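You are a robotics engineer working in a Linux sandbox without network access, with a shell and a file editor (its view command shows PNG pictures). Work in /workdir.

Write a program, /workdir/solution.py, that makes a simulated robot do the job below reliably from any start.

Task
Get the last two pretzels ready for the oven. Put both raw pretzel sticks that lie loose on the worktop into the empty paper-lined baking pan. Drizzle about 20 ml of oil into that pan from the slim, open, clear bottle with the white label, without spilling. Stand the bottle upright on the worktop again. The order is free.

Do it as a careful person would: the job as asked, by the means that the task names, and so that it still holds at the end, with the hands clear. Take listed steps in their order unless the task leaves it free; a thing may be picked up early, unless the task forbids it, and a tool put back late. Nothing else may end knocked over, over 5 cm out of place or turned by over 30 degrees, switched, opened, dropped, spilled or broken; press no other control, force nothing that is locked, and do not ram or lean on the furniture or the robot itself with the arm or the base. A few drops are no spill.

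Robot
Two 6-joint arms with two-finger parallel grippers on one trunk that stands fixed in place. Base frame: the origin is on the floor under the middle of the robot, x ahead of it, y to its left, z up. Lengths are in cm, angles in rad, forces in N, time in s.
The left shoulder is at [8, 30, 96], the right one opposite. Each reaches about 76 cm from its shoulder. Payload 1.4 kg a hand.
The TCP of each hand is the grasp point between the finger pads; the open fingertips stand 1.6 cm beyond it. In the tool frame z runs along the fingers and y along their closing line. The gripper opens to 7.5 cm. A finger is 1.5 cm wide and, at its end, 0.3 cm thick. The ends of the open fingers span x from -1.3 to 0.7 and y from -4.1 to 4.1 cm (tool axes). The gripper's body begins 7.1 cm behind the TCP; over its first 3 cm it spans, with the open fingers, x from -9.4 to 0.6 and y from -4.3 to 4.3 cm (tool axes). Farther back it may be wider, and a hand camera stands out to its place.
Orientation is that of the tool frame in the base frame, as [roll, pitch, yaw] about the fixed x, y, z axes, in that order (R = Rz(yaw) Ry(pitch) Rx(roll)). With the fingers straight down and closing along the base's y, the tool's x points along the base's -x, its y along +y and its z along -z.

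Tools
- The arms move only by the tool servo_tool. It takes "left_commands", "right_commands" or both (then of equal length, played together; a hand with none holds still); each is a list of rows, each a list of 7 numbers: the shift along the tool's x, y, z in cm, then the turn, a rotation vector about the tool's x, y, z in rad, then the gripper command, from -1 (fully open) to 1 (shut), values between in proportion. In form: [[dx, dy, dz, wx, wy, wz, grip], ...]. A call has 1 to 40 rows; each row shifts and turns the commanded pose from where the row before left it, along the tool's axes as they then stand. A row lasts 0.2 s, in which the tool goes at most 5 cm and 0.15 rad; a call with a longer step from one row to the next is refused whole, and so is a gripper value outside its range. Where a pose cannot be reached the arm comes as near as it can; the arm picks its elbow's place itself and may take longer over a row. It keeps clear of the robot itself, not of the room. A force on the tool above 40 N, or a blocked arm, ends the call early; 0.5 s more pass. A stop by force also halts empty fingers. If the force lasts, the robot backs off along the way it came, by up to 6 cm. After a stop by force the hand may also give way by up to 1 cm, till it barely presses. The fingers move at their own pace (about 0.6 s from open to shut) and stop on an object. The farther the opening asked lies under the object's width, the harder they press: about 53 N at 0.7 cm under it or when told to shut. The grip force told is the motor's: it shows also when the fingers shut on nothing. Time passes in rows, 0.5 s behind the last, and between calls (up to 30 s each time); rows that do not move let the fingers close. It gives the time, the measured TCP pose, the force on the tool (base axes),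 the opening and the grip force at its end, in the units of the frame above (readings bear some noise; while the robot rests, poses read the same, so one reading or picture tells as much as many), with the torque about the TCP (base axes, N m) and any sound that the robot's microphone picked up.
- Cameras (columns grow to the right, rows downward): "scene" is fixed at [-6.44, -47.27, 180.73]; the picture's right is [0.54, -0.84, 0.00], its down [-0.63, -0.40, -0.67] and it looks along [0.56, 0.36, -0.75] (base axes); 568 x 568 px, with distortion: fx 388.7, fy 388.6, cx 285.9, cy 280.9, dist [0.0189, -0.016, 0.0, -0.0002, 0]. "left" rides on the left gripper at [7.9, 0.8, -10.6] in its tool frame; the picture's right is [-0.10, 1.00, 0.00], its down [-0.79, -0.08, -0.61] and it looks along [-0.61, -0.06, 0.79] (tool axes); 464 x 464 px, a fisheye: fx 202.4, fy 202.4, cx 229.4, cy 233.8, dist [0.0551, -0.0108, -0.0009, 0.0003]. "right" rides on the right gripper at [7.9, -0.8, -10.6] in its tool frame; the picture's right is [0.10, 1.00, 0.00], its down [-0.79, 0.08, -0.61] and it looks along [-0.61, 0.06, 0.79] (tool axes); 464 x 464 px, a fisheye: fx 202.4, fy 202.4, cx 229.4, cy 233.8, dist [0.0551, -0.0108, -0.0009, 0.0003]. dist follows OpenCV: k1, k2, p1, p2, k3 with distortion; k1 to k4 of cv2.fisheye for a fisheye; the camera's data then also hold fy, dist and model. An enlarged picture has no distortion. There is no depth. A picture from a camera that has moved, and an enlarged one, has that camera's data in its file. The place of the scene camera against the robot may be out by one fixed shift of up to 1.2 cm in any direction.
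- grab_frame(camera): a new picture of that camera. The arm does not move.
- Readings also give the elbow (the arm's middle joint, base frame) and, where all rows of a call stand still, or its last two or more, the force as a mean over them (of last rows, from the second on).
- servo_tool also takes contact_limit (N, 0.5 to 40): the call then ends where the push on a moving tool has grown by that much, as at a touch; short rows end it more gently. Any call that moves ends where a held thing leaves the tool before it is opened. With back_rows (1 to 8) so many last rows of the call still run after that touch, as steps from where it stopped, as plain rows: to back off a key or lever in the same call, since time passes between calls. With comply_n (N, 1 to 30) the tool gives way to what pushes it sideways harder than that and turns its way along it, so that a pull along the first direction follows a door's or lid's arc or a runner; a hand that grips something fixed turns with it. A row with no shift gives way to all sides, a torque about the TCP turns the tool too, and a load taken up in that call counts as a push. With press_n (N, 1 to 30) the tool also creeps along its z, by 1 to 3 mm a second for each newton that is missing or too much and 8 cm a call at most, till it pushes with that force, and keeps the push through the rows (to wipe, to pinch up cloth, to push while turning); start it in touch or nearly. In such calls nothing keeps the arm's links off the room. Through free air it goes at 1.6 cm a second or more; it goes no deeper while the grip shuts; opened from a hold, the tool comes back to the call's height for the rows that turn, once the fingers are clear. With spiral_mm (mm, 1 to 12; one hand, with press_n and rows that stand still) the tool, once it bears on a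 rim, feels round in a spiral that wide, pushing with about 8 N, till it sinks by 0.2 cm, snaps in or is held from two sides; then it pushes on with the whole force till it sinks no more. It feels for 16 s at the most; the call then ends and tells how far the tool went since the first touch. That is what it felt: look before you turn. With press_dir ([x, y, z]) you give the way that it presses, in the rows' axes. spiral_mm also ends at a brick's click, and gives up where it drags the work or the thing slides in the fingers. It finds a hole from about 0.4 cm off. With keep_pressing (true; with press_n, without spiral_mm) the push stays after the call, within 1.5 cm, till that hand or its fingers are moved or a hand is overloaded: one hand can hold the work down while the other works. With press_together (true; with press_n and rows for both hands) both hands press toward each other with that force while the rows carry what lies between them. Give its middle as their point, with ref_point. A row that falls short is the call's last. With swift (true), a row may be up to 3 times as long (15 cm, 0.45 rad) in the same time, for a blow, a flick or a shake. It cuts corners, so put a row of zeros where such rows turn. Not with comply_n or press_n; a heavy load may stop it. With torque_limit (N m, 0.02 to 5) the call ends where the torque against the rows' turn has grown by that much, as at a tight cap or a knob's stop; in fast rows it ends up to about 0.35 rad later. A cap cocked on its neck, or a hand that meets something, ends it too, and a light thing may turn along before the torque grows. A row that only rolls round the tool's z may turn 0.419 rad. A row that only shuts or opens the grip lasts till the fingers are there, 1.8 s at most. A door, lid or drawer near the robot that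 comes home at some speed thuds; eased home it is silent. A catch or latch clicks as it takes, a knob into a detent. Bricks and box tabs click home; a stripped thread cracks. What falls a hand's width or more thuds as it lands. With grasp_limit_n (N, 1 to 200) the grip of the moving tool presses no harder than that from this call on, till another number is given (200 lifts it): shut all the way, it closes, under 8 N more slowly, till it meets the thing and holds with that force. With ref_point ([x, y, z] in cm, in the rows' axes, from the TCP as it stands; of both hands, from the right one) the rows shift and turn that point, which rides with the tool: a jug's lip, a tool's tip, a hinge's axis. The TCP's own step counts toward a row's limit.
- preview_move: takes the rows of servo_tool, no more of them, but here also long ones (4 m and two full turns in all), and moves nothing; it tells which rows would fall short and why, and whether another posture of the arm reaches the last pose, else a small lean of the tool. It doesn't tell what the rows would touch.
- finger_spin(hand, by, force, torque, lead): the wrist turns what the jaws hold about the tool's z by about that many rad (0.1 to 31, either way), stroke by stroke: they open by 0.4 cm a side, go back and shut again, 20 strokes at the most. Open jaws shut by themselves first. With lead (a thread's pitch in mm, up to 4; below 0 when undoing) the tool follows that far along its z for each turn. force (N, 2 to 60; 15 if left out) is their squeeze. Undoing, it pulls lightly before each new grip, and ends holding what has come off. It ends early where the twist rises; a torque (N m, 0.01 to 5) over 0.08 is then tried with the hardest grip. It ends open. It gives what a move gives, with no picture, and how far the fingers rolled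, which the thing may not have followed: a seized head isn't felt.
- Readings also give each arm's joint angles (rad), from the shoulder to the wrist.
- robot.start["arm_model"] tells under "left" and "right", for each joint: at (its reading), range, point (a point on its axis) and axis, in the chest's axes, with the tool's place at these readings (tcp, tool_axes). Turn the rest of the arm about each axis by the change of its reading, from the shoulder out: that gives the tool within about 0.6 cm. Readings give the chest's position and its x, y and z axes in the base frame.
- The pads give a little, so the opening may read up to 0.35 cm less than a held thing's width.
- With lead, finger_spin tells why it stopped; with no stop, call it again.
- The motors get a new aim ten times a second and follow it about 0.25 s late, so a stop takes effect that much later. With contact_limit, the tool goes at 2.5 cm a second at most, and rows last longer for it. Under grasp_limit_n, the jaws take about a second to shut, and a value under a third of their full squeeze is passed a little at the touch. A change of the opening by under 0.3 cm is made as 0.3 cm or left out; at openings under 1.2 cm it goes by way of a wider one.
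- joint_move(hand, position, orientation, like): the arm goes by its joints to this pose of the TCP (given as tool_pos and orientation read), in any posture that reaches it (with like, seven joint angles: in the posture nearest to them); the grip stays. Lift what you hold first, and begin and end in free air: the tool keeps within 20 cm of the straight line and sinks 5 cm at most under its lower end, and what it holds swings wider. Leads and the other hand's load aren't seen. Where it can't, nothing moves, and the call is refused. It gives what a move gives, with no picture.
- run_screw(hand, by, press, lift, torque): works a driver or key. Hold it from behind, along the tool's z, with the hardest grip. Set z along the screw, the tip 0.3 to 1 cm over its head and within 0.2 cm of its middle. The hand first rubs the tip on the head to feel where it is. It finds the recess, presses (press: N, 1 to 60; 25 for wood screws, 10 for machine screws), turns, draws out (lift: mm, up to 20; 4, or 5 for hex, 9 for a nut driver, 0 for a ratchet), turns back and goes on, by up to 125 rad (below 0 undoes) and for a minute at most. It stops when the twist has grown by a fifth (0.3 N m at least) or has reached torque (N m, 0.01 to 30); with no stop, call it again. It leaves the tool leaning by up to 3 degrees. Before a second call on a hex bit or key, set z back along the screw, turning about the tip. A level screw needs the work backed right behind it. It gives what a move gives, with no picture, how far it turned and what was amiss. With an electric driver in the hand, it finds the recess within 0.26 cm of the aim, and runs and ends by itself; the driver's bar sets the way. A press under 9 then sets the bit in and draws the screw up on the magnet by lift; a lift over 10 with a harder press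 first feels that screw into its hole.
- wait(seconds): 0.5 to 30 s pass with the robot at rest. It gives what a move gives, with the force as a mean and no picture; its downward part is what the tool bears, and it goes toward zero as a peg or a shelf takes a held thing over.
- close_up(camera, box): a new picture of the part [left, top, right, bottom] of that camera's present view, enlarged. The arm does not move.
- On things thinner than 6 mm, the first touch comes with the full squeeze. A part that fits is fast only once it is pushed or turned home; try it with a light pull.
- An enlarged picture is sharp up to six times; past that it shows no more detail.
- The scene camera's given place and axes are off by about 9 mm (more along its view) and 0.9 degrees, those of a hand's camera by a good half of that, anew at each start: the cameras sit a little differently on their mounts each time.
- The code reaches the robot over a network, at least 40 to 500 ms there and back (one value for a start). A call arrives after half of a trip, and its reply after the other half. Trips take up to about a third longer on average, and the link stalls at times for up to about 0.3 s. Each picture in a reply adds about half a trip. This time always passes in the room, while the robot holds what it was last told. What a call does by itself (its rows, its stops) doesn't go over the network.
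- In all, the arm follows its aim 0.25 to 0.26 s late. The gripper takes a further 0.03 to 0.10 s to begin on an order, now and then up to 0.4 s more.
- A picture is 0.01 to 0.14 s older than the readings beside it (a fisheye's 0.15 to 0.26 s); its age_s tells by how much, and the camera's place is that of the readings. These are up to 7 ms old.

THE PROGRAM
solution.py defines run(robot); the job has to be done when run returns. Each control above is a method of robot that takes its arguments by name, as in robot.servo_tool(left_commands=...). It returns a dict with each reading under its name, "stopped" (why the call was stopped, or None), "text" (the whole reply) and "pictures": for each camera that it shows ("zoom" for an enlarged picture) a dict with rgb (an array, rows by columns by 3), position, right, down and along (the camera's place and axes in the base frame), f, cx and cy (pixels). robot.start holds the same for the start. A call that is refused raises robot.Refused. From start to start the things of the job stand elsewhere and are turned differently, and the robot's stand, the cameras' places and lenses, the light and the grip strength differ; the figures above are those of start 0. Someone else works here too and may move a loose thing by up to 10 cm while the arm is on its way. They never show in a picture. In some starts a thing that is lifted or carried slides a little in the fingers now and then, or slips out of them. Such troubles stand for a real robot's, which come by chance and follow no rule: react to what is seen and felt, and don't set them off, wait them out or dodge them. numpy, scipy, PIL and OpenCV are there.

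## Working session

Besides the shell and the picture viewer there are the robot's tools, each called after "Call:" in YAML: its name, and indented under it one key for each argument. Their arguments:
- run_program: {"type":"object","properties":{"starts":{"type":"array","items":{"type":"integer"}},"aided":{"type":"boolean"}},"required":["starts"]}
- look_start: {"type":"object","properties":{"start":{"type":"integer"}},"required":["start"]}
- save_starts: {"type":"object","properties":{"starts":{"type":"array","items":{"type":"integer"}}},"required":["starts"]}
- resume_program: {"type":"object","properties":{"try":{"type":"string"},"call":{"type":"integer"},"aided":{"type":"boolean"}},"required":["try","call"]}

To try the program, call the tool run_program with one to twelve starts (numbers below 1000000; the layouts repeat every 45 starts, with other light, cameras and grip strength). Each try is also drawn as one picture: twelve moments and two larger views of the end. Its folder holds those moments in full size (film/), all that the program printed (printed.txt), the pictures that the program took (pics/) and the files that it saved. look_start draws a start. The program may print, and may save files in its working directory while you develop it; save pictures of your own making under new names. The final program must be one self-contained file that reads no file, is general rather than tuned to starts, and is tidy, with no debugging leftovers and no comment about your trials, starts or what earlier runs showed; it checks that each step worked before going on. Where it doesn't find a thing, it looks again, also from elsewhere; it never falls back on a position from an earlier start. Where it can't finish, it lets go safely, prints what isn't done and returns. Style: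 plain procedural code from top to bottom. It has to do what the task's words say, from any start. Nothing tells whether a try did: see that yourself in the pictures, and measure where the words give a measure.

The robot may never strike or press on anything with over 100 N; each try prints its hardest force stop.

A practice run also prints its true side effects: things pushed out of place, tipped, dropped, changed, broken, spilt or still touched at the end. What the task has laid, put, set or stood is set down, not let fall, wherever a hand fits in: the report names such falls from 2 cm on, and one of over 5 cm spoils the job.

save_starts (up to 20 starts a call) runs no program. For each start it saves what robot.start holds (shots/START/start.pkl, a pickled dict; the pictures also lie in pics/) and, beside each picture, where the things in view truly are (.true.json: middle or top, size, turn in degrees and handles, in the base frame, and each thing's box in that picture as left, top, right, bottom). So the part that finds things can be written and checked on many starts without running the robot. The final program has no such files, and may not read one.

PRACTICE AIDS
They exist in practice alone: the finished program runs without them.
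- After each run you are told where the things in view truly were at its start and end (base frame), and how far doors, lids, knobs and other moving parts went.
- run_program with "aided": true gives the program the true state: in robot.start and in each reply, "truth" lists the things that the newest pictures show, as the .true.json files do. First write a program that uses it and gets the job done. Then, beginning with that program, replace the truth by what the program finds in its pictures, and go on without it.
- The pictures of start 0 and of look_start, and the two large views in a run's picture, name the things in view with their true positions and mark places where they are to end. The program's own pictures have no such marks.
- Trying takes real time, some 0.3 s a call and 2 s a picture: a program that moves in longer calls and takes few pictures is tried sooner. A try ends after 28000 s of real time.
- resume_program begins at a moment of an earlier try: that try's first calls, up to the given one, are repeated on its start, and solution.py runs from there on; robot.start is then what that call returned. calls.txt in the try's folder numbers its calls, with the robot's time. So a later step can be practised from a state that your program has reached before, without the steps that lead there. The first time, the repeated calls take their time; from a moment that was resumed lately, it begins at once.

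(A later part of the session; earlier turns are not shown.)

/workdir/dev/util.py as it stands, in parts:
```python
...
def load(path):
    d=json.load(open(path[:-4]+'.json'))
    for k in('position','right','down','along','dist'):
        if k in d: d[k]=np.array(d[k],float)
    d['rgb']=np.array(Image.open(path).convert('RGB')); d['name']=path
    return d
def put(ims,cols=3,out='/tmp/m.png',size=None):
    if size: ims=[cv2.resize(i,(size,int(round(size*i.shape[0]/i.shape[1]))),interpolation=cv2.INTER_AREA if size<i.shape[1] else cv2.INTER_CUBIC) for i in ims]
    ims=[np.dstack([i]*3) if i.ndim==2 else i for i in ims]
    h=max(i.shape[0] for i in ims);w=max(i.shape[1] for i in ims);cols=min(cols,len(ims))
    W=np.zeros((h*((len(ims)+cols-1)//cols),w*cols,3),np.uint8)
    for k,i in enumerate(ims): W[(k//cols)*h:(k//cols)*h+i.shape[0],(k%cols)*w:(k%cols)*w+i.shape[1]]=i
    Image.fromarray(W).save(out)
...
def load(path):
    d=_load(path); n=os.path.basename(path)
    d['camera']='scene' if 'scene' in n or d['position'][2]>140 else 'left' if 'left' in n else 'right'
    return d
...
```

```bash
cd /workdir && cat src/d_plan.py; cat dev/lib0.py; cat dev/util.py
```

```text
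# ---------------------------------------------------------------- planning

def pinch(place, angle, lean, cant):
    """The tool astride a stick, fingertips on the worktop: leaning along the stick, canted across it."""
    axes = turn(along(cant, heading(angle))) @ pointing(angle, np.pi / 2 - lean)
    tips = np.array([[x, y, 1.6] for x in (-0.8, 0.7) for y in (-2.0, 2.0)])
    height = WORKTOP - (axes[..., 2, :] @ tips.T).min(-1)
    middle = place * [1, 1, 0] + STICK_MIDDLE * UP
    return pose(middle + along((height - STICK_MIDDLE) / axes[..., 2, 2], axes[..., 2]), axes)


def lean_of(poses):
    return np.arcsin(dot(poses[..., :3, 2], unit(np.cross(poses[..., :3, 1], UP))))


def stick_points(middle, angle):
    return middle[..., None, :] + along(np.linspace(-STICK_HALF, STICK_HALF, 7), heading(angle)[..., None, :])


def rim_gap(pan, points):
    return (PAN_FLOOR_HALF - np.abs(in_pan_axes(pan, points))).min(-1)


def stick_gap(points, sticks):
    gaps = np.full(points.shape[:-1], 30.0)
    for stick in sticks:
        gaps = np.minimum(gaps, length((points[..., None, :] - stick_points(stick.middle, stick.angle))[..., :2]).min(-1))
    return gaps


def strain(hand, poses):
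    """A cost for canted fingers and for a nearly straight elbow, with which the arm is least exact."""
    return (poses[..., 2, 1] / 0.25) ** 2 + 3 * np.maximum(0, 0.9 - joints(hand, poses)[..., 2])


def raised(hand, low, pan, bottle):
    """The pose lifted to carrying height, the fingers swung outward as little as the arm needs."""
    hinge = np.cross(heading(bearing(low[:3, 3] - arm_base(hand))), UP)
    options = pose(low[:3, 3] + STICK_LIFT * UP, turn(along(np.arange(0, 45, 3) * DEG, hinge)) @ low[:3, :3])
    return options[fits(hand, options, pan, bottle).argmax()]


def pinches(hand, stick, pan, bottle):
    """The poses in which the hand can take the stick."""
    flip, lean, cant = combinations([0, np.pi], np.arange(-24, 49, 6) * DEG, np.arange(-36, 37, 3) * DEG)
    poses = pinch(stick.middle, stick.angle + flip, lean, cant)
    return poses[fits(hand, poses, pan, bottle)]


def berths(pan, laid):
    """Places for a stick in the pan, with a cost for lying askew, near the rim or near laid sticks."""
    u, v, yaw = combinations(np.arange(-12, 12.1, 1.5), np.arange(-7.5, 7.6, 1.5), np.arange(0, 180, 15) * DEG)
    middle, angle = carried(pan, np.column_stack([u, v, 0 * u])), yaw + bearing(pan[:3, 0])
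    points = stick_points(middle, angle)
    rim = rim_gap(pan, points).min(-1)
    cost = (0.6 * np.maximum(0, 4.5 - rim) ** 2 + crowding(stick_gap(points, laid).min(-1))
            + 0.3 * np.abs(np.sin(2 * yaw)))
    room = (rim > 1.8) & (cost < 10)
    return middle[room], angle[room], cost[room]


def crowding(gap):
    return 0.5 * np.maximum(0, 8 - gap) ** 2 + 100 * (gap < 4)


def transfers(hand, takes, places, pan, bottle):
    """For each place in the pan: the least cost, and the poses for taking a stick and laying it there."""
    middle, angle, cost = places
    flip, dip = combinations([0, np.pi], np.arange(86, 35, -5) * DEG)
    angle = angle[:, None] + flip
    fingers = pointing(bearing(middle - arm_base(hand))[:, None], dip)[..., 2]
    lean = np.arcsin(dot(fingers, heading(angle)))
    cant = np.arctan2(dot(fingers, heading(angle + np.pi / 2)), -fingers[..., 2])
    lays = pinch(middle[:, None], angle, lean, cant)
    good = fits(hand, shifted(lays, STICK_DROP * UP), pan, bottle) & (np.abs(cant) < 38 * DEG)
    if not good.any() or not len(takes):
        return np.full(len(middle), np.inf), lays[:, 0], lays[:, 0]
    slant = np.abs(lean[good][:, None] - lean_of(takes))
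    twist = np.abs(joints(hand, lays[good])[:, None, 5] - joints(hand, takes)[:, 5])
    pairs = strain(hand, takes) + 0.6 * strain(hand, lays[good])[:, None] + (slant / (13 * DEG)) ** 2 + 0.6 * twist
    total, take = np.full(good.shape, np.inf), np.zeros(good.shape, int)
    total[good], take[good] = pairs.min(1), pairs.argmin(1)
    best = np.arange(len(middle)), total.argmin(1)
    return cost + total[best], takes[take[best]], lays[best]


def plan_sticks(loose, laid, pan, bottle):
    """The hand for the first loose stick, and the place to keep free for the second; or None."""
    places = berths(pan, laid)
    costs = [np.array([transfers(hand, pinches(hand, stick, pan, bottle), places, pan, bottle)[0] for hand in SIDE])
             for stick in loose]
    if not np.isfinite(costs[0]).any():
        return None
    first, kept = costs[0].min(0).argmin(), []
    if len(loose) > 1 and np.isfinite(costs[1]).any():
        points = stick_points(*places[:2])[..., :2]
        gaps = np.array([length(points[:, :, None] - other).min((1, 2)) for other in points])
        total = costs[0].min(0)[:, None] + costs[1].min(0) + crowding(gaps)
        first, second = np.unravel_index(total.argmin(), total.shape)
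        kept = [SimpleNamespace(middle=places[0][second], angle=places[1][second])]
    return list(SIDE)[costs[0][:, first].argmin()], kept


def plan_transfer(hand, takes, others, pan, bottle):
    """The best of these poses for taking a stick, and the pose for laying it down; or None."""
    cost, take, lay = transfers(hand, takes, berths(pan, others), pan, bottle)
    return (take[cost.argmin()], lay[cost.argmin()]) if np.isfinite(cost).any() else None


def side_grasp(foot, azimuth, dip):
    """The tool around the label, so high that its camera sees the band of oil from just above."""
    return pose(foot + (4.2 + 7.9 * np.cos(dip) - 10.6 * np.sin(dip)) * UP, pointing(azimuth, dip))


def stood_off(grasp, back):
    """The tool drawn back level from the bottle, and raised once the fingers are clear of it."""
    back = np.asarray(back, float)
    return shifted(grasp, along(-back, heading(bearing(grasp[:3, 2]))) + along(0.7 * np.maximum(0, back - 6), UP))


def pouring(spout, tilt):
    """Poses of the bottle, tilted toward the spout's spot and just clear of the pan."""
    toward = heading(spout.azimuth + spout.side * 70 * DEG)
    sine, cosine = np.sin(tilt), np.cos(tilt)
    foot = spout.spot - along(BOTTLE_HEIGHT * sine + 12 * cosine ** 2, toward)
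    foot[..., 2] = BOTTLE_CARRY + BOTTLE_RADIUS * sine - np.minimum(0, BORE_AT[2] * cosine)
    return pose(foot, turn(along(tilt, np.cross(UP, toward))) @ turn(spout.azimuth * UP))


def plan_spout(hand, held, pan, laid):
    """Where and from which side to pour with the bottle held so in the hand, or None."""
    u, v = combinations(np.arange(-8, 8.1, 2), np.arange(-4, 4.1, 2))
    spots = carried(pan, np.column_stack([u, v, 0 * u]))
    merit = np.minimum(rim_gap(pan, spots), 10.5) + 0.5 * np.minimum(stick_gap(spots, laid), 6) - 0.02 * length(spots - arm_base(hand))
    tilts = np.array([0, 25, 50, 70, 90, MOST_TILT / DEG]) * DEG
    for spot in spots[np.argsort(-merit)]:
        for side, skew in zip(*combinations([-SIDE[hand], SIDE[hand]], [-12, -22, -2, -32, 8, 18])):
            spout = SimpleNamespace(spot=spot, side=side, azimuth=bearing(spot - arm_base(hand)) + side * skew * DEG)
            if fits(hand, pouring(spout, tilts) @ np.linalg.inv(held), pan, slack=0.13).all():
                return spout
    return None


def plan_side_grasp(foot, pan, laid):
    """Hand, azimuth and dip for taking the bottle so that it can be poured from, or None."""
    choices = [(abs(skew) / 15 + (20 - dip) / 5 + length(foot - arm_base(hand)) / 10, hand, skew, dip * DEG)
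               for hand in SIDE for skew in range(-50, 51, 10) for dip in (20, 15, 10, 5)]
    for _, hand, skew, dip in sorted(choices):
        azimuth = bearing(foot - arm_base(hand)) + skew * DEG
        grasp = side_grasp(foot, azimuth, dip)
        way = np.concatenate([stood_off(grasp, [-1.5, 3, 6, 9, STAND_OFF]), [shifted(grasp, (BOTTLE_CARRY - WORKTOP) * UP)]])
        held = np.linalg.inv(grasp) @ pose(foot, turn(azimuth * UP))
        if fits(hand, way, pan).all() and plan_spout(hand, held, pan, laid):
            return hand, azimuth, dip
    return None


def plan_route(hand, start, goal, pan, bottle):
    """Rows from start to goal: direct if that is clear, else drawn in and raised on the way."""
    first, last = (lookout(hand, bearing(p[:3, 3] - arm_base(hand))) for p in (start, goal))
    for stops in ([], [last], [first], [first, last]):
        stops = [start] + stops + [goal]
        path = np.concatenate([swung(hand, a, b) for a, b in zip(stops, stops[1:])])
        between = (length(path[:, :3, 3] - start[:3, 3]) > 3) & (length(path[:, :3, 3] - goal[:3, 3]) > 3)
        clear = fits(hand, path, pan, bottle, 0.0) & (path[:, 2, 3] > min(start[2, 3], goal[2, 3]) - 1.5)
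        if clear[between].all():
            break
    return path


import numpy as np, cv2, pickle, time
from scipy.spatial.transform import Rotation
UP=np.array([0,0,1.])
def rot(v): return cv2.Rodrigues(np.asarray(v,float))[0]
def rotvec(R): return Rotation.from_matrix(R).as_rotvec()
def unit(v): return np.asarray(v,float)/np.linalg.norm(v)
def pose(p,R=np.eye(3)):
    T=np.eye(4); T[:3,:3]=R; T[:3,3]=p; return T
def heading(a): return np.array([np.cos(a),np.sin(a),0.])
def aim(az,pitch,roll=0.):
    z=heading(az)*np.cos(pitch)-UP*np.sin(pitch); y=heading(az+np.pi/2)
    return np.column_stack([np.cross(y,z),y,z])@rot([0,0,roll])
SIDE={'left':1,'right':-1}
UPPER,FORE,LINK=26.4,25.23,7.35
WRIST=np.array([4.43,0,16.78])
BEND=0.240
LOW=np.array([-2.5,-1.536,0.30,-1.536,-1.536,-2.06]); HIGH=np.array([2.5,2.06,3.054,1.536,1.536,2.06])
def ik(hand,T):
    R=T[:3,:3]; W=T[:3,3]-R@WRIST-[6,30*SIDE[hand],96]
    az=np.arctan2(W[1],W[0]); e=heading(az); n=heading(az+np.pi/2); z=R[:,2]
    psi=np.arcsin(np.clip(z@n,-1,1)); phi=np.arctan2(z@e,z[2])%(2*np.pi)
    r=np.hypot(W[0],W[1])-2-LINK*np.sin(phi); h=W[2]-LINK*np.cos(phi)
    c=(r*r+h*h-UPPER**2-FORE**2)/(2*UPPER*FORE)
    if abs(c)>=1: return None
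    b=np.arccos(c); q2=np.arctan2(r,h)-np.arctan2(FORE*np.sin(b),UPPER+FORE*np.cos(b)); q3=b+BEND
    x0=e*np.cos(phi)-UP*np.sin(phi)
    roll=np.arctan2(np.cross(x0,R[:,0])@z,x0@R[:,0])
    return np.array([az,q2,q3,phi-q2-q3,psi,roll])
def fk(hand,q,links=False):
    az,q2,q3,q4,psi,roll=q
    e=heading(az); n=heading(az+np.pi/2); d=lambda a:e*np.sin(a)+UP*np.cos(a)
    S=np.array([6,30*SIDE[hand],96])+2*e; E=S+UPPER*d(q2); J=E+FORE*d(q2+q3-BEND); phi=q2+q3+q4; W=J+LINK*d(phi)
    z=d(phi)*np.cos(psi)+n*np.sin(psi); x=d(phi+np.pi/2)
    R=np.column_stack([x,np.cross(z,x),z])@rot([0,0,roll])
    if links: return S,E,J,W
    return pose(W+R@WRIST,R)
def margin(hand,T):
    q=ik(hand,T)
    return -1 if q is None else min((q-LOW).min(),(HIGH-q).min())
now={}; grip={'left':-1,'right':-1}; RB=[None]; LOG=[]
def call(name,**kw):
    r=getattr(RB[0],name)(**kw)
    if 'time_s' in r: now.clear(); now.update(r)
    LOG.append((name,kw,{k:(v if k!='pictures' else {c:{a:b for a,b in p.items() if a!='rgb'} for c,p in v.items()}) for k,v in r.items()}))
    if r.get('stopped'): print('STOPPED',r['stopped'])
    for k in r:
        if 'reach' in k or 'sound' in k or 'hear' in k: print('  NOTE',k,r[k])
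    return r
def tool(hand,r=None):
    r=r or now
    return pose(r[hand+'_tool_pos'],Rotation.from_euler('xyz',r[hand+'_orientation']).as_matrix())
def ease(n): return (1-np.cos(np.pi*np.arange(1,n+1)/n))/2
def line(A,B,step=3.,turn=0.09,least=1):
    w=rotvec(A[:3,:3].T@B[:3,:3]); d=B[:3,3]-A[:3,3]
    n=max(least,int(np.ceil(1.6*max(np.linalg.norm(d)/step,np.linalg.norm(w)/turn))))
    return [pose(A[:3,3]+d*s,A[:3,:3]@rot(w*s)) for s in ease(n)]
def arc(hand,A,B,step=4.,turn=0.12):
    qa,qb=ik(hand,A),ik(hand,B)
    P=[fk(hand,qa+(qb-qa)*s) for s in np.linspace(0,1,21)]
    m=max(max(np.linalg.norm(b[:3,3]-a[:3,3])/step,np.linalg.norm(rotvec(a[:3,:3].T@b[:3,:3]))/turn) for a,b in zip(P,P[1:]))*20
    return [fk(hand,qa+(qb-qa)*s) for s in ease(max(1,int(np.ceil(1.6*m))))]
def rows_of(hand,path):
    rows=[];A=tool(hand)
    for B in path:
        D=np.linalg.inv(A)@B; rows.append([float(v) for v in (*D[:3,3],*rotvec(D[:3,:3]),grip[hand])]); A=B
    return rows
def follow(paths,**kw):
    rows={h:rows_of(h,p) for h,p in paths.items()}
    n=max(len(r) for r in rows.values())
    for h in rows: rows[h]+=[[0,0,0,0,0,0,grip[h]]]*(n-len(rows[h]))
    for i in range(0,n,40):
        r=call('servo_tool',**{h+'_commands':v[i:i+40] for h,v in rows.items()},**kw)
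        if r['stopped']: break
    return r
def go(hand,T,settle=1,step=3.,turn=0.09,**kw):
    r=follow({hand:line(tool(hand),T,step,turn)},**kw)
    for _ in range(settle):
        if r['stopped']: break
        r=follow({hand:line(tool(hand),T)},**kw)
    return r
def err(hand,T):
    A=tool(hand); return np.round(A[:3,3]-T[:3,3],2),np.round(np.degrees(rotvec(A[:3,:3]@T[:3,:3].T)),2)
def cam_pose(pic): return pose(pic['position'],np.column_stack([pic['right'],pic['down'],pic['along']]))
def project(pic,P):
    P=np.asarray(P,float); C=(P-pic['position'])@np.column_stack([pic['right'],pic['down'],pic['along']])
    k=pic.get('dist'); 
    if pic.get('model')=='fisheye':
        r=np.hypot(C[...,0],C[...,1])+1e-9; t=np.arctan2(r,C[...,2]); t2=t*t
        s=t*(1+t2*(k[0]+t2*(k[1]+t2*(k[2]+t2*k[3]))))/r; x,y=C[...,0]*s,C[...,1]*s
    else:
        zc=np.maximum(C[...,2],1e-3); x,y=C[...,0]/zc,C[...,1]/zc
        if k is not None:
            r2=np.minimum(x*x+y*y,2.); s=1+r2*(k[0]+r2*(k[1]+r2*k[4]))
            x,y=x*s+2*k[2]*x*y+k[3]*(r2+2*x*x),y*s+k[2]*(r2+2*y*y)+2*k[3]*x*y
    return np.stack([pic['f']*x+pic['cx'],pic.get('fy',pic['f'])*y+pic['cy']],-1)
def rays(pic,uv):
    uv=np.asarray(uv,float); K=np.array([[pic['f'],0,pic['cx']],[0,pic.get('fy',pic['f']),pic['cy']],[0,0,1]]); P=uv.reshape(-1,1,2)
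    if pic.get('model')=='fisheye': n=cv2.fisheye.undistortPoints(P,K,np.asarray(pic['dist'],float))
    else: n=cv2.undistortPoints(P,K,np.asarray(pic.get('dist',np.zeros(5)),float))
    d=np.c_[n.reshape(-1,2),np.ones(len(P))]@np.array([pic['right'],pic['down'],pic['along']])
    return (d/np.linalg.norm(d,axis=1,keepdims=True)).reshape(uv.shape[:-1]+(3,))
def on_plane(pic,uv,z):
    d=rays(pic,uv); return pic['position']+d*((z-pic['position'][2])/d[...,2])[...,None]
def zoom(camera,pic,P,half):
    c=project(pic,P); h=half*pic['f']/np.linalg.norm(np.asarray(P)-pic['position']); n=pic['rgb'].shape[0]
    h=min(max(h,n/12),n/2); c=np.clip(c,h,n-h)
    return call('close_up',camera=camera,box=[int(round(v)) for v in (c[0]-h,c[1]-h,c[0]+h,c[1]+h)])['pictures']['zoom']
def frame(camera): return call('grab_frame',camera=camera)['pictures'][camera]
def begin(robot):
    RB[0]=robot; now.update(robot.start)
def save(): pickle.dump(LOG,open('log.pkl','wb'))
def truth(name,r=None): return [t for t in (r or now)['truth'] if t['name']==name]
import json,numpy as np,cv2,pickle,glob,os
from PIL import Image
def load(path):
    d=json.load(open(path[:-4]+'.json'))
    for k in('position','right','down','along','dist'):
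        if k in d: d[k]=np.array(d[k],float)
    d['rgb']=np.array(Image.open(path).convert('RGB')); d['name']=path
    return d
def put(ims,cols=3,out='/tmp/m.png',size=None):
    if size: ims=[cv2.resize(i,(size,int(round(size*i.shape[0]/i.shape[1]))),interpolation=cv2.INTER_AREA if size<i.shape[1] else cv2.INTER_CUBIC) for i in ims]
    ims=[np.dstack([i]*3) if i.ndim==2 else i for i in ims]
    h=max(i.shape[0] for i in ims);w=max(i.shape[1] for i in ims);cols=min(cols,len(ims))
    W=np.zeros((h*((len(ims)+cols-1)//cols),w*cols,3),np.uint8)
    for k,i in enumerate(ims): W[(k//cols)*h:(k//cols)*h+i.shape[0],(k%cols)*w:(k%cols)*w+i.shape[1]]=i
    Image.fromarray(W).save(out)
def things(s):
    T={};st=[]
    for cam in('scene','left','right'):
      for o in json.load(open(f'/workdir/shots/{s}/pics/000_{cam}.true.json'))['things']:
        if o['name']=='pretzel stick':
            if o['centre'] not in [x['centre'] for x in st]: st.append(o)
        else: T[o['name']]=o
    T['sticks']=st
    return T
def poly(im,uv,col=(255,0,255),closed=False,k=1,th=1):
    cv2.polylines(im,[np.round(((np.asarray(uv)+.5)*k-.5)*8).astype(np.int32)],closed,col,th,cv2.LINE_AA,3)
_load=load
def load(path):
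    d=_load(path); n=os.path.basename(path)
    d['camera']='scene' if 'scene' in n or d['position'][2]>140 else 'left' if 'left' in n else 'right'
    return d
def parts(*names): return ''.join(open(f).read() for f in sorted(glob.glob('/workdir/src/*.py')) if os.path.basename(f)[0] in names)
```

```bash
cd /workdir && cat dev/e4.py dev/e5.py dev/t10.py; cat runs/009_start0/printed.txt | head -80; ls runs/009_start0 runs/009_start0/pics | head -80; cat shots/0/pics/000_scene.true.json
```

```text
TOP=91.8
rad=np.radians
def body(hand,T,q):
    S,E,J,W=fk(hand,q,True)
    local=[[7.9,0.8*SIDE[hand],-10.6]]+[[x,y,z] for x in(-9.4,0.6) for y in(-4.3,4.3) for z in(-7.1,-10.1)]+[[-4.4,0,-12]]
    back=fk(hand,[*q[:5],0])[:3,0]
    P=np.vstack([np.array(local)@T[:3,:3].T+T[:3,3],[W,W-6*back,J,(2*J+E)/3,(J+2*E)/3,E]])
    return P,np.array([1.8]+[0.4]*8+[3.6,4.5,4,4.5,3.5,3.5,5])
def room(hand,T,W):
    q=ik(hand,T)
    if q is None: return -9,-9
    P,r=body(hand,T,q)
    l=np.abs((P-W['pan'][:3,3])@W['pan'][:3,:2])-[20.5,14]
    gap=(P[:,2]-r-np.where((l<r[:,None]+2).all(1),TOP+3,TOP)).min()
    if W.get('bottle') is not None:
        P=np.vstack([P,T[:3,3]]); r=np.r_[r,4.5]
        b=W['bottle']+np.outer(np.clip(P[:,2]-TOP,0,19),UP)
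        gap=min(gap,(np.linalg.norm(P-b,axis=1)-r-5).min())
    return min((q-LOW).min(),(HIGH-q).min()),gap
def fits(hand,poses,W,m=0.1,g=1.):
    for T in poses:
        a,b=room(hand,T,W)
        if a<m or b<g: return False
    return True
def lifted(T,h): return pose(T[:3,3]+h*UP,T[:3,:3])
def pinch(p,a,lean,cant):
    R=rot(heading(a)*cant)@aim(a,np.pi/2-lean)
    tips=np.array([[x,y,1.6] for x in(-1.3,0.7) for y in(-2.2,2.2)])@R.T
    h=-tips[:,2].min()
    c=np.array([p[0],p[1],TOP+1.2]); s=(TOP+h-c[2])/R[2,2]
    return pose(c+s*R[:,2],R)
def plan_stick(p,a,W,placed):
    opts=sorted(((c/14)**2+(l/(60 if l>0 else 35))**2,h,f,l,c) for h in SIDE for f in(0,np.pi) for l in range(-25,46,5) for c in range(-28,29,4))
    pan=W['pan']
    for cost,h,f,l,c in opts:
        G=pinch(p,a+f,rad(l),rad(c))
        if not fits(h,[G,lifted(G,7)],W,0.15): continue
        yaw=np.arctan2(pan[1,0],pan[0,0]); spots=[]
        for k in range(8):
            b=yaw+k*np.pi/4; e=np.abs(heading(b-yaw)[:2])*7.5+1.5
            for u in np.arange(-12,12.1,1.5):
                for v in np.arange(-7.5,7.6,1.5):
                    edge=(np.array([17.5,12])-e-np.abs([u,v])).min()
                    if edge<2.5: continue
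                    s=pan[:3,3]+pan[:3,:2]@[u,v]; pts=s+np.outer(np.linspace(-7.5,7.5,7),heading(b))
                    if any(np.linalg.norm((pts[:,None]-o[None])[...,:2],axis=2).min()<6.5 for o in placed): continue
                    for c2 in range(-24,25,8):
                        spots.append((np.linalg.norm(s[:2]-p[:2])/10+(k%2)*1.5+(c2/20)**2+0.5*(1-np.cos(b-a-f))-0.3*min(edge,4),s,b,c2,pts))
        spots.sort(key=lambda x:x[0])
        for _,s,b,c2,pts in spots:
            D=lifted(pinch(s,b,rad(l),rad(c2)),0.4)
            if fits(h,[D,lifted(D,7)],W,0.15) and fits(h,line(lifted(G,7),lifted(D,7)),W):
                print('plan',h,f,l,c,'->',s.round(1),np.degrees(b).round(),c2); return h,G,D,pts
def survey(h): return pose([28,24*SIDE[h],124],aim(-rad(8)*SIDE[h],rad(45)))
def width(w): return float(1-2*w/7.5)
def state(h,tag): print(tag,now['time_s'],np.round(now[h+'_tool_pos'],2),now[h+'_wrist_force'],now[h+'_opening'],now[h+'_gripper_force'])
def run(robot):
    begin(robot)
    try: main(robot)
    finally: save()
def main(robot):
    t0=time.time()
    S=robot.start
    b=np.array(truth('oil bottle')[0]['centre']); b[2]=TOP
    pan=truth('baking pan')[0]; W={'pan':pose([*pan['centre'][:2],TOP],rot(UP*rad(pan['yaw']+90))),'bottle':b}
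    sticks=truth('pretzel stick')
    paths={}
    for h in SIDE:
        T=tool(h); v=T[:3,3]-[6,30*SIDE[h],0]; az=np.arctan2(v[1],v[0])
        A=pose([6,30*SIDE[h],0]+20*heading(az)+105*UP,aim(az,rad(72)))
        B=pose([6,30*SIDE[h],0]+20*heading(az)+119*UP,aim(az,rad(50)))
        paths[h]=line(T,A,4,.12)+line(A,B,4,.12)+arc(h,B,survey(h))
    follow(paths)
    for h in SIDE: print(err(h,survey(h))); frame(h)
    scene=frame('scene')
    placed=[]
    for st in sticks:
        k=np.array(st['corners']); dd=k[:,None,:2]-k[None,:,:2]; L=np.linalg.norm(dd,axis=2); i,j=np.unravel_index(L.argmax(),L.shape)
        a=np.arctan2(dd[i,j,1],dd[i,j,0]); p=np.array(st['centre'])
        h,G,D,pts=plan_stick(p,a,W,placed)
        grip[h]=width(6.2)
        follow({h:arc(h,tool(h),lifted(G,7))}); frame(h)
        cur=min(truth('pretzel stick',LOG[-1][2]),key=lambda t:np.linalg.norm(np.array(t['centre'])-p)); print('stick now',cur['centre'],p)
        if np.linalg.norm(np.array(cur['centre'])-p)>1: print('MOVED'); continue
        go(h,lifted(G,3.5)); frame(h); print(err(h,lifted(G,3.5)))
        go(h,lifted(G,1.0),settle=0,step=1); grip[h]=width(4.2); follow({h:[tool(h)]},grasp_limit_n=4); state(h,'low'); print('nominal',G[:3,3].round(2))
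        T=tool(h); r=follow({h:[lifted(T,-0.25*k) for k in range(1,10)]},contact_limit=6); state(h,'touch')
        Z=tool(h)[2,3]-G[2,3]
        follow({h:[lifted(tool(h),0.2)]}); state(h,'eased')
        grip[h]=1; follow({h:[tool(h)]*8},grasp_limit_n=4); state(h,'shut'); frame(h)
        go(h,lifted(G,7),settle=0,step=1.5); state(h,'lifted'); frame(h); print(truth('pretzel stick',LOG[-1][2])); zoom('scene',scene,tool(h)[:3,3],18)
        go(h,lifted(D,7),settle=0,step=2.5); frame(h)
        go(h,lifted(D,Z+1.0),settle=0,step=1.5); state(h,'over'); print('nominal',D[:3,3].round(2))
        T=tool(h); r=follow({h:[lifted(T,-0.25*k) for k in range(1,9)]},contact_limit=4); state(h,'touch')
        follow({h:[lifted(tool(h),0.3)]})
        grip[h]=width(5); follow({h:[tool(h)]*2}); go(h,lifted(D,7),settle=0); frame(h); print(truth('pretzel stick',LOG[-1][2]))
        placed.append(pts); grip[h]=-1
        follow({h:arc(h,tool(h),survey(h))})
    for h in SIDE: frame(h)
    frame('scene')
    az=np.arctan2(b[1]+30,b[0]-6); h='right'
    G=pose(b+8*UP,aim(az,rad(20)))
    for back,up in((13,6),(7,0)):
        T=pose(G[:3,3]-back*heading(az)+up*UP,G[:3,:3]); print(room(h,T,W))
        if margin(h,T)<0.05 or np.hypot(b[1]+30,b[0]-6)<42: break
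        follow({h:arc(h,tool(h),T)}); p=frame(h); zoom(h,p,b+8*UP,11)
    print('real',time.time()-t0)
def run(robot):
    begin(robot)
    try: main(robot)
    finally: save()
def main(robot):
    grip['right']=1
    call('wait',seconds=0.5); lp=frame('left')
    a=np.radians(-10); d=heading(a+np.radians(70)); spot=np.array([56,-21.7,92.])
    def B(t):
        t=np.radians(t); Rt=rot(np.cross(UP,d)*t)
        lip=spot.copy(); lip[2]=98.5+20.7*max(np.cos(t),0)+1.7*np.sin(t)
        lip-=d*12*np.cos(t)**2
        return pose(lip-Rt@d*1.4,Rt@rot(UP*a))
    M=np.linalg.inv(B(0))@tool('right'); P=lambda t:B(t)@M
    def tilt(): return np.degrees(np.arccos((tool('right')@np.linalg.inv(M))[2,2]))
    cur=[0]
    def to(t,hold=0,n=None):
        n=n or max(2,int(abs(t-cur[0])/4.2)+1)
        follow({'right':[P(cur[0]+(t-cur[0])*s) for s in ease(n)]+[P(t)]*hold}); cur[0]=t
    def pic(tag):
        call('close_up',camera='right',box=[165,85,305,225]); print(tag,now['time_s'],'%.2f'%tilt(),truth('oil bottle')[0]['tilt'],round(time.time()-t0))
    t0=time.time()
    pic('up')
    for t in(55,65,75): to(t,3); pic('before')
    for t,hold in((93,15),(94.5,15),(96,15)):
        to(t,hold,7); zoom('left',lp,spot+5*UP,7); print('  peak',now['time_s'],'%.2f'%tilt())
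        to(65); pic('after'); call('wait',seconds=1.5); pic('after')
    to(55,3); pic('end'); zoom('left',lp,spot+2*UP,14)
import sys; sys.path.insert(0,'dev')
from util import *; import time
exec(parts('a','b','c','d'))
def world(s):
    T=things(s); pan=T['baking pan']; P=pose(np.array([*pan['centre'][:2],WORKTOP]),turn(UP*(pan['yaw']+90)*DEG))
    b=np.array([*T['oil bottle']['centre'][:2],WORKTOP]); st=[]
    for t in T['sticks']:
        k=np.array(t['corners'])[:,:2]; u=np.linalg.svd(k-k.mean(0))[2][0]; st.append(SimpleNamespace(middle=np.array([*t['centre'][:2],STICK_MIDDLE]),angle=bearing(u)))
    return P,b,st
def ang(T): 
    a=bearing(T[:3,1])-np.pi/2; return a
if __name__=='__main__':
  for V,t in((76.3,93.3),(76.3,93.9),(76,95.3),(72,95.3)):
    t*=DEG; print(V,solve(lambda L:volume_below(t,L)-V,-6,6)-(20.7*np.cos(t)-1.05*np.sin(t)))
  for s in map(int,sys.argv[1:]) if sys.argv[1:] else range(45):
    P,b,st=world(s); laid=[]; out=''; t0=time.time()
    for n,k in enumerate(st):
        r=plan_sticks(st[n:],laid,P,b)
        if not r: out+=' NONE'; continue
        h,kept=r; G,D=plan_transfer(h,pinches(h,k,P,b),laid+kept,P,b)
        gap=stick_gap(stick_points(D[:3,3],ang(D)),laid).min()
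        laid.append(SimpleNamespace(middle=D[:3,3],angle=ang(D)))
        A,B=raised(h,G,P,b),raised(h,D,P,b)
        ro=plan_route(h,A,B,P,b); ok=fits(h,np.concatenate([straight(A,G),straight(B,shifted(D,.7*UP)),ro]),P,b,.02).all()
        out+=' | %s l%.0f c%.0f->%s y%.0f l%.0f c%.0f rim%.1f g%.0f n%d%s'%(h[0],lean_of(G)/DEG,np.arcsin(G[2,1])/DEG,in_pan_axes(P,D[:3,3]).round().astype(int),wrapped(ang(D)-bearing(P[:3,0]),np.pi)/DEG,lean_of(D)/DEG,np.arcsin(D[2,1])/DEG,rim_gap(P,stick_points(laid[-1].middle,laid[-1].angle)).min(),gap,len(ro),'' if ok else ' BAD')
    r=plan_side_grasp(b,P,laid)
    if r:
        h,az,dip=r; G=side_grasp(b,az,dip); held=np.linalg.inv(G)@pose(b,turn(az*UP)); sp=plan_spout(h,held,P,laid)
        ro=plan_route(h,lookout(h,0.),stood_off(G,STAND_OFF),P,b)
        ok=fits(h,straight(shifted(G,5.5*UP),pouring(sp,np.array(0.))@np.linalg.inv(held)),P,slack=.05).all()
        out+='' if h=='right' and dip>.3 and ok else ' || %s sk%.0f dip%.0f spot%s side%d az%.0f n%d %s'%(h[0],(az-bearing(b-arm_base(h)))/DEG,dip/DEG,in_pan_axes(P,sp.spot).round().astype(int),sp.side,sp.azimuth/DEG,len(ro),'' if ok and fits(h,ro[:-4],P,b,0).all() else 'BAD%d'%ok)
    else: out+=' || NONE'
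    print(s,out,'%.1fs'%(time.time()-t0))
up 32.5 0.00 1 2
before 37.0 53.92 54 15
before 39.1 65.30 65 21
before 41.1 74.71 75 27
  peak 46.4 92.39
after 48.7 66.72 67 87
after 51.1 66.71 67 94
  peak 56.3 92.99
after 58.8 66.81 67 180
after 61.1 66.81 67 194
  peak 66.4 94.43
after 69.1 65.75 66 313
after 71.5 65.84 66 327
end 73.6 55.19 55 333
runs/009_start0:
calls.txt
film
film.png
log.pkl
pics
printed.txt
solution.py

runs/009_start0/pics:
034_left.json
034_left.png
035_zoom.json
035_zoom.png
038_zoom.json
038_zoom.png
040_zoom.json
040_zoom.png
042_zoom.json
042_zoom.png
045_zoom.json
045_zoom.png
047_zoom.json
047_zoom.png
049_zoom.json
049_zoom.png
052_zoom.json
052_zoom.png
054_zoom.json
054_zoom.png
056_zoom.json
056_zoom.png
059_zoom.json
059_zoom.png
061_zoom.json
061_zoom.png
064_zoom.json
064_zoom.png
066_zoom.json
066_zoom.png
067_zoom.json
067_zoom.png
{"time_s": 0.0, "things": [{"name": "pretzel stick", "centre": [49.2, 5.9, 92.8], "corners": [[51.2, -1.0, 92.3], [47.8, 14.1, 92.8], [46.8, 13.0, 92.3], [49.3, -1.6, 92.1]], "top_z": 94.3, "box": [209, 278, 260, 302]}, {"name": "baking pan", "centre": [58.0, -24.7, 92.7], "size": [27.5, 38.5, 1.9], "yaw": 0.0, "tilt": 0, "foot_top_z": [91.8, 93.7], "box": [258, 257, 427, 386]}, {"name": "pretzel stick", "centre": [58.7, 3.7, 92.9], "corners": [[59.5, -3.6, 92.9], [59.5, 10.7, 92.6], [58.0, 11.6, 92.6], [58.2, -3.1, 92.0]], "top_z": 94.3, "box": [237, 260, 281, 284]}, {"name": "oil bottle", "centre": [56.6, -57.0, 102.1], "size": [6.4, 6.1, 20.7], "yaw": 109.0, "tilt": 0, "foot_top_z": [91.8, 112.5], "box": [443, 325, 494, 389]}, {"name": "worktop", "top": [74.0, -74.0, 91.8], "size": [180.0, 62.0], "yaw": -90.0, "box": [180, 163, 575, 515]}, {"name": "parchment sheet", "centre": [57.4, -24.1, 92.7], "corners":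 [[70.9, -44.1, 93.9], [70.8, -4.0, 94.0], [44.0, -4.0, 94.6], [44.1, -44.4, 94.0]], "top_z": 94.6, "own_corners": [[44.1, -44.4, 94.0], [70.9, -44.1, 93.9], [70.8, -4.0, 94.0], [44.0, -4.0, 94.6]], "lies_open": 0.99, "box": [252, 256, 427, 387]}, {"name": "gap cover strip", "centre": [65.1, 20.2, 91.2], "size": [4.8, 46.4, 1.7], "yaw": -90.0, "tilt": 0, "foot_top_z": [90.4, 92.1], "box": [177, 204, 275, 290]}, {"name": "cutlery drawer", "centre": [62.5, -52.2, 77.0], "handles": [[40.4, -52.2, 78.8]], "moves": "slides", "axis": [-1.0, 0.0, 0.0], "now": 0.0, "shut_open": [0.0, 40.0], "box": [336, 383, 496, 489]}, {"name": "utensil drawer", "centre": [62.4, -4.4, 77.0], "handles": [[40.4, -4.4, 78.8]], "moves": "slides", "axis": [-1.0, 0.0, 0.0], "now": 0.0, "shut_open": [0.0, 40.0], "box": [194, 302, 278, 356]}, {"name": "oven door", "centre": [39.9, 59.6, 57.2], "handles": [[34.2, 59.6, 83.8]], "moves": "turns", "axis": [0.0, -1.0, 0.0], "pivot": [40.2, 97.6, 28.8], "now": -0.0, "shut_open": [0.0, 88.0], "box": [50, 246, 209, 392]}, {"name": "oil bottle cap", "centre": [57.0, -65.0, 92.5], "size": [3.0, 3.0, 1.5], "yaw": -90.0, "tilt": 0, "foot_top_z": [91.8, 93.3], "box": [483, 385, 499, 399]}]}
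```

View /workdir/start0/pics/000_scene.png

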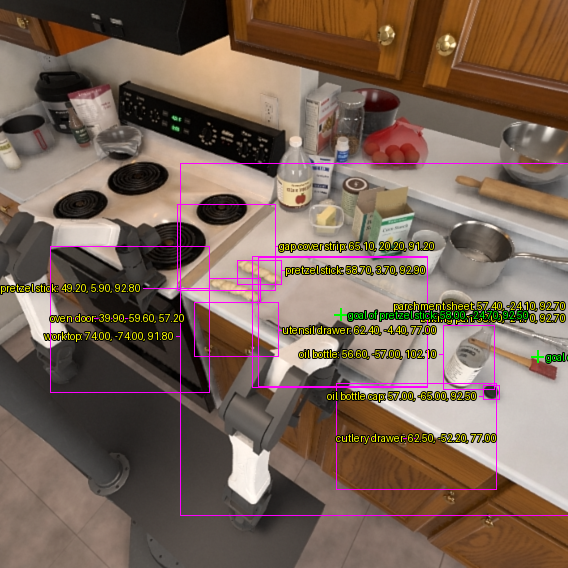

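```bash
cd /workdir && cat runs/008_start1/printed.txt | cut -c1-260 | head -50; ls runs/008_start1/pics | grep png | tr '\n' ' '; python3 -c "
import sys; sys.path.insert(0,'dev')
from util import *
fs=sorted(glob.glob('runs/008_start1/pics/*.png'))
put([load(f)['rgb'] for f in fs[:16]],4,size=400)
"
```

```text
  NOTE left hand out of reach, approached as far as the arm can row 11 (row 11: joint 4 at its end (1 is at the shoulder); short by 1.1 cm and 0.017 rad)
(array([-1.83,  5.81, -4.91]), array([0.44, 4.88, 7.34]))
(array([ -7.03, -19.29, -19.01]), array([  8.14,  26.76, -48.52]))
plan left 0 0 -4 -> [40.3  4.4 91.8] 2.0 -24
stick now [39.2, 25.9, 92.8] [39.2 25.9 92.8]
(array([-0.12, -0.05, -0.21]), array([ 0.06,  0.54, -0.08]))
low 16.7 [39.22 26.   94.14] [0.9, -0.3, 0.5] 4.3 0.1
nominal [39.16 25.9  93.55]
STOPPED stopped in row 5 (left hand): the force on the tool changed by as much as was asked; the commanded pose now lies on the row's line, as far along as the tool got
touch 18.5 [39.27 25.92 93.92] [1.0, 0.1, 1.2] 4.3 0.4
eased 19.5 [39.02 25.92 93.94] [-3.3, -0.3, -1.6] 4.3 0.0
shut 23.0 [39.11 25.95 94.03] [-0.2, -0.4, -0.2] 2.15 2.9
lifted 25.6 [ 39.08  25.86 100.06] [-1.6, 0.8, -3.7] 1.77 3.2
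[{'name': 'pretzel stick', 'centre': [39.2, 26.1, 97.7], 'corners': [[41.3, 20.2, 95.8], [38.2, 34.0, 96.5], [37.2, 32.8, 96.4], [38.9, 20.3, 95.8]], 'top_z': 100.6}, {'name': 'pretzel stick', 'centre': [48.7, 23.7, 92.9], 'corners': [[49.5, 16.4, 92.9], [49.5
over 35.6 [40.37  4.7  95.91] [2.9, -2.7, 1.5] 1.43 2.7
nominal [40.32  4.9  94.56]
STOPPED stopped in row 2 (left hand): the force on the tool changed by as much as was asked; the commanded pose now lies on the row's line, as far along as the tool got
touch 36.8 [40.32  4.69 95.6 ] [3.1, -1.7, 1.5] 1.43 3.1
[{'name': 'pretzel stick', 'centre': [40.5, 5.0, 93.4], 'corners': [[48.9, 4.7, 92.9], [48.9, 4.7, 92.9], [33.2, 6.0, 92.2], [32.5, 4.8, 92.6]], 'top_z': 95.6}, {'name': 'pretzel stick', 'centre': [48.7, 23.7, 92.9], 'corners': [[49.5, 16.4, 92.9], [49.5, 30.7
  NOTE left hand out of reach, approached as far as the arm can row 10 (row 10: joint 4 at its end (1 is at the shoulder); short by 3.2 cm and 0.07 rad)
plan left 0 15 8 -> [43.6 -3.  91.8] 2.0 -16
stick now [48.7, 23.7, 92.9] [48.7 23.7 92.9]
(array([-0.16,  0.08, -0.15]), array([-0.07,  0.43,  0.06]))
low 56.2 [48.66 23.77 94.58] [-7.5, 1.6, -3.2] 4.12 0.0
nominal [48.56 23.91 93.82]
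STOPPED stopped in row 6 (left hand): the force on the tool changed by as much as was asked; the commanded pose now lies on the row's line, as far along as the tool got
touch 58.1 [48.86 23.82 94.35] [3.3, -0.9, 1.8] 4.12 0.0
eased 59.0 [48.64 23.84 94.4 ] [-5.4, 0.8, -2.2] 4.12 0.1
shut 62.6 [48.84 23.85 94.64] [1.7, 0.2, 0.8] 1.95 2.9
lifted 65.1 [ 48.53  23.89 100.5 ] [-6.2, 0.6, -4.6] 1.57 2.6
[{'name': 'pretzel stick', 'centre': [40.5, 5.0, 93.4], 'corners': [[48.9, 4.7, 92.9], [48.9, 4.7, 92.9], [33.2, 6.0, 92.2], [32.5, 4.8, 92.6]], 'top_z': 95.6}, {'name': 'pretzel stick', 'centre': [48.1, 23.8, 97.4], 'corners': [[49.3, 17.9, 95.9], [49.5, 29.6
over 74.8 [43.62 -3.26 97.02] [4.2, -3.3, 4.9] 0.93 6.8
nominal [43.29 -2.71 94.47]
STOPPED stopped in row 2 (left hand): the force on the tool changed by as much as was asked; the commanded pose now lies on the row's line, as far along as the tool got
touch 76.0 [43.74 -3.33 96.99] [-0.6, -0.1, 0.9] 0.93 6.1
[{'name': 'pretzel stick', 'centre': [38.9, 1.3, 93.6], 'corners': [[46.4, 2.3, 94.4], [47.3, 3.5, 93.7], [30.7, 1.6, 93.7], [31.6, 0.3, 93.9]], 'top_z': 95.4}, {'name': 'pretzel stick', 'centre': [44.2, -2.2, 94.3], 'corners': [[49.7, -0.9, 93.4], [37.1, 0.2,
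  NOTE left hand out of reach, approached as far as the arm can row 12 (row 12: joint 4 at its end (1 is at the shoulder); short by 3.1 cm and 0.052 rad)
(np.float64(0.5785489609368804), np.float64(3.4999999999999964))
real 325.82182145118713
000_left.png 000_right.png 000_scene.png 002_left.png 003_right.png 004_scene.png 007_left.png 010_left.png 018_left.png 020_left.png 021_zoom.png 024_left.png 031_left.png 035_left.png 038_left.png 046_left.png 048_left.png 049_zoom.png 052_left.png 059_left.png 061_left.png 063_right.png 064_scene.png 
```

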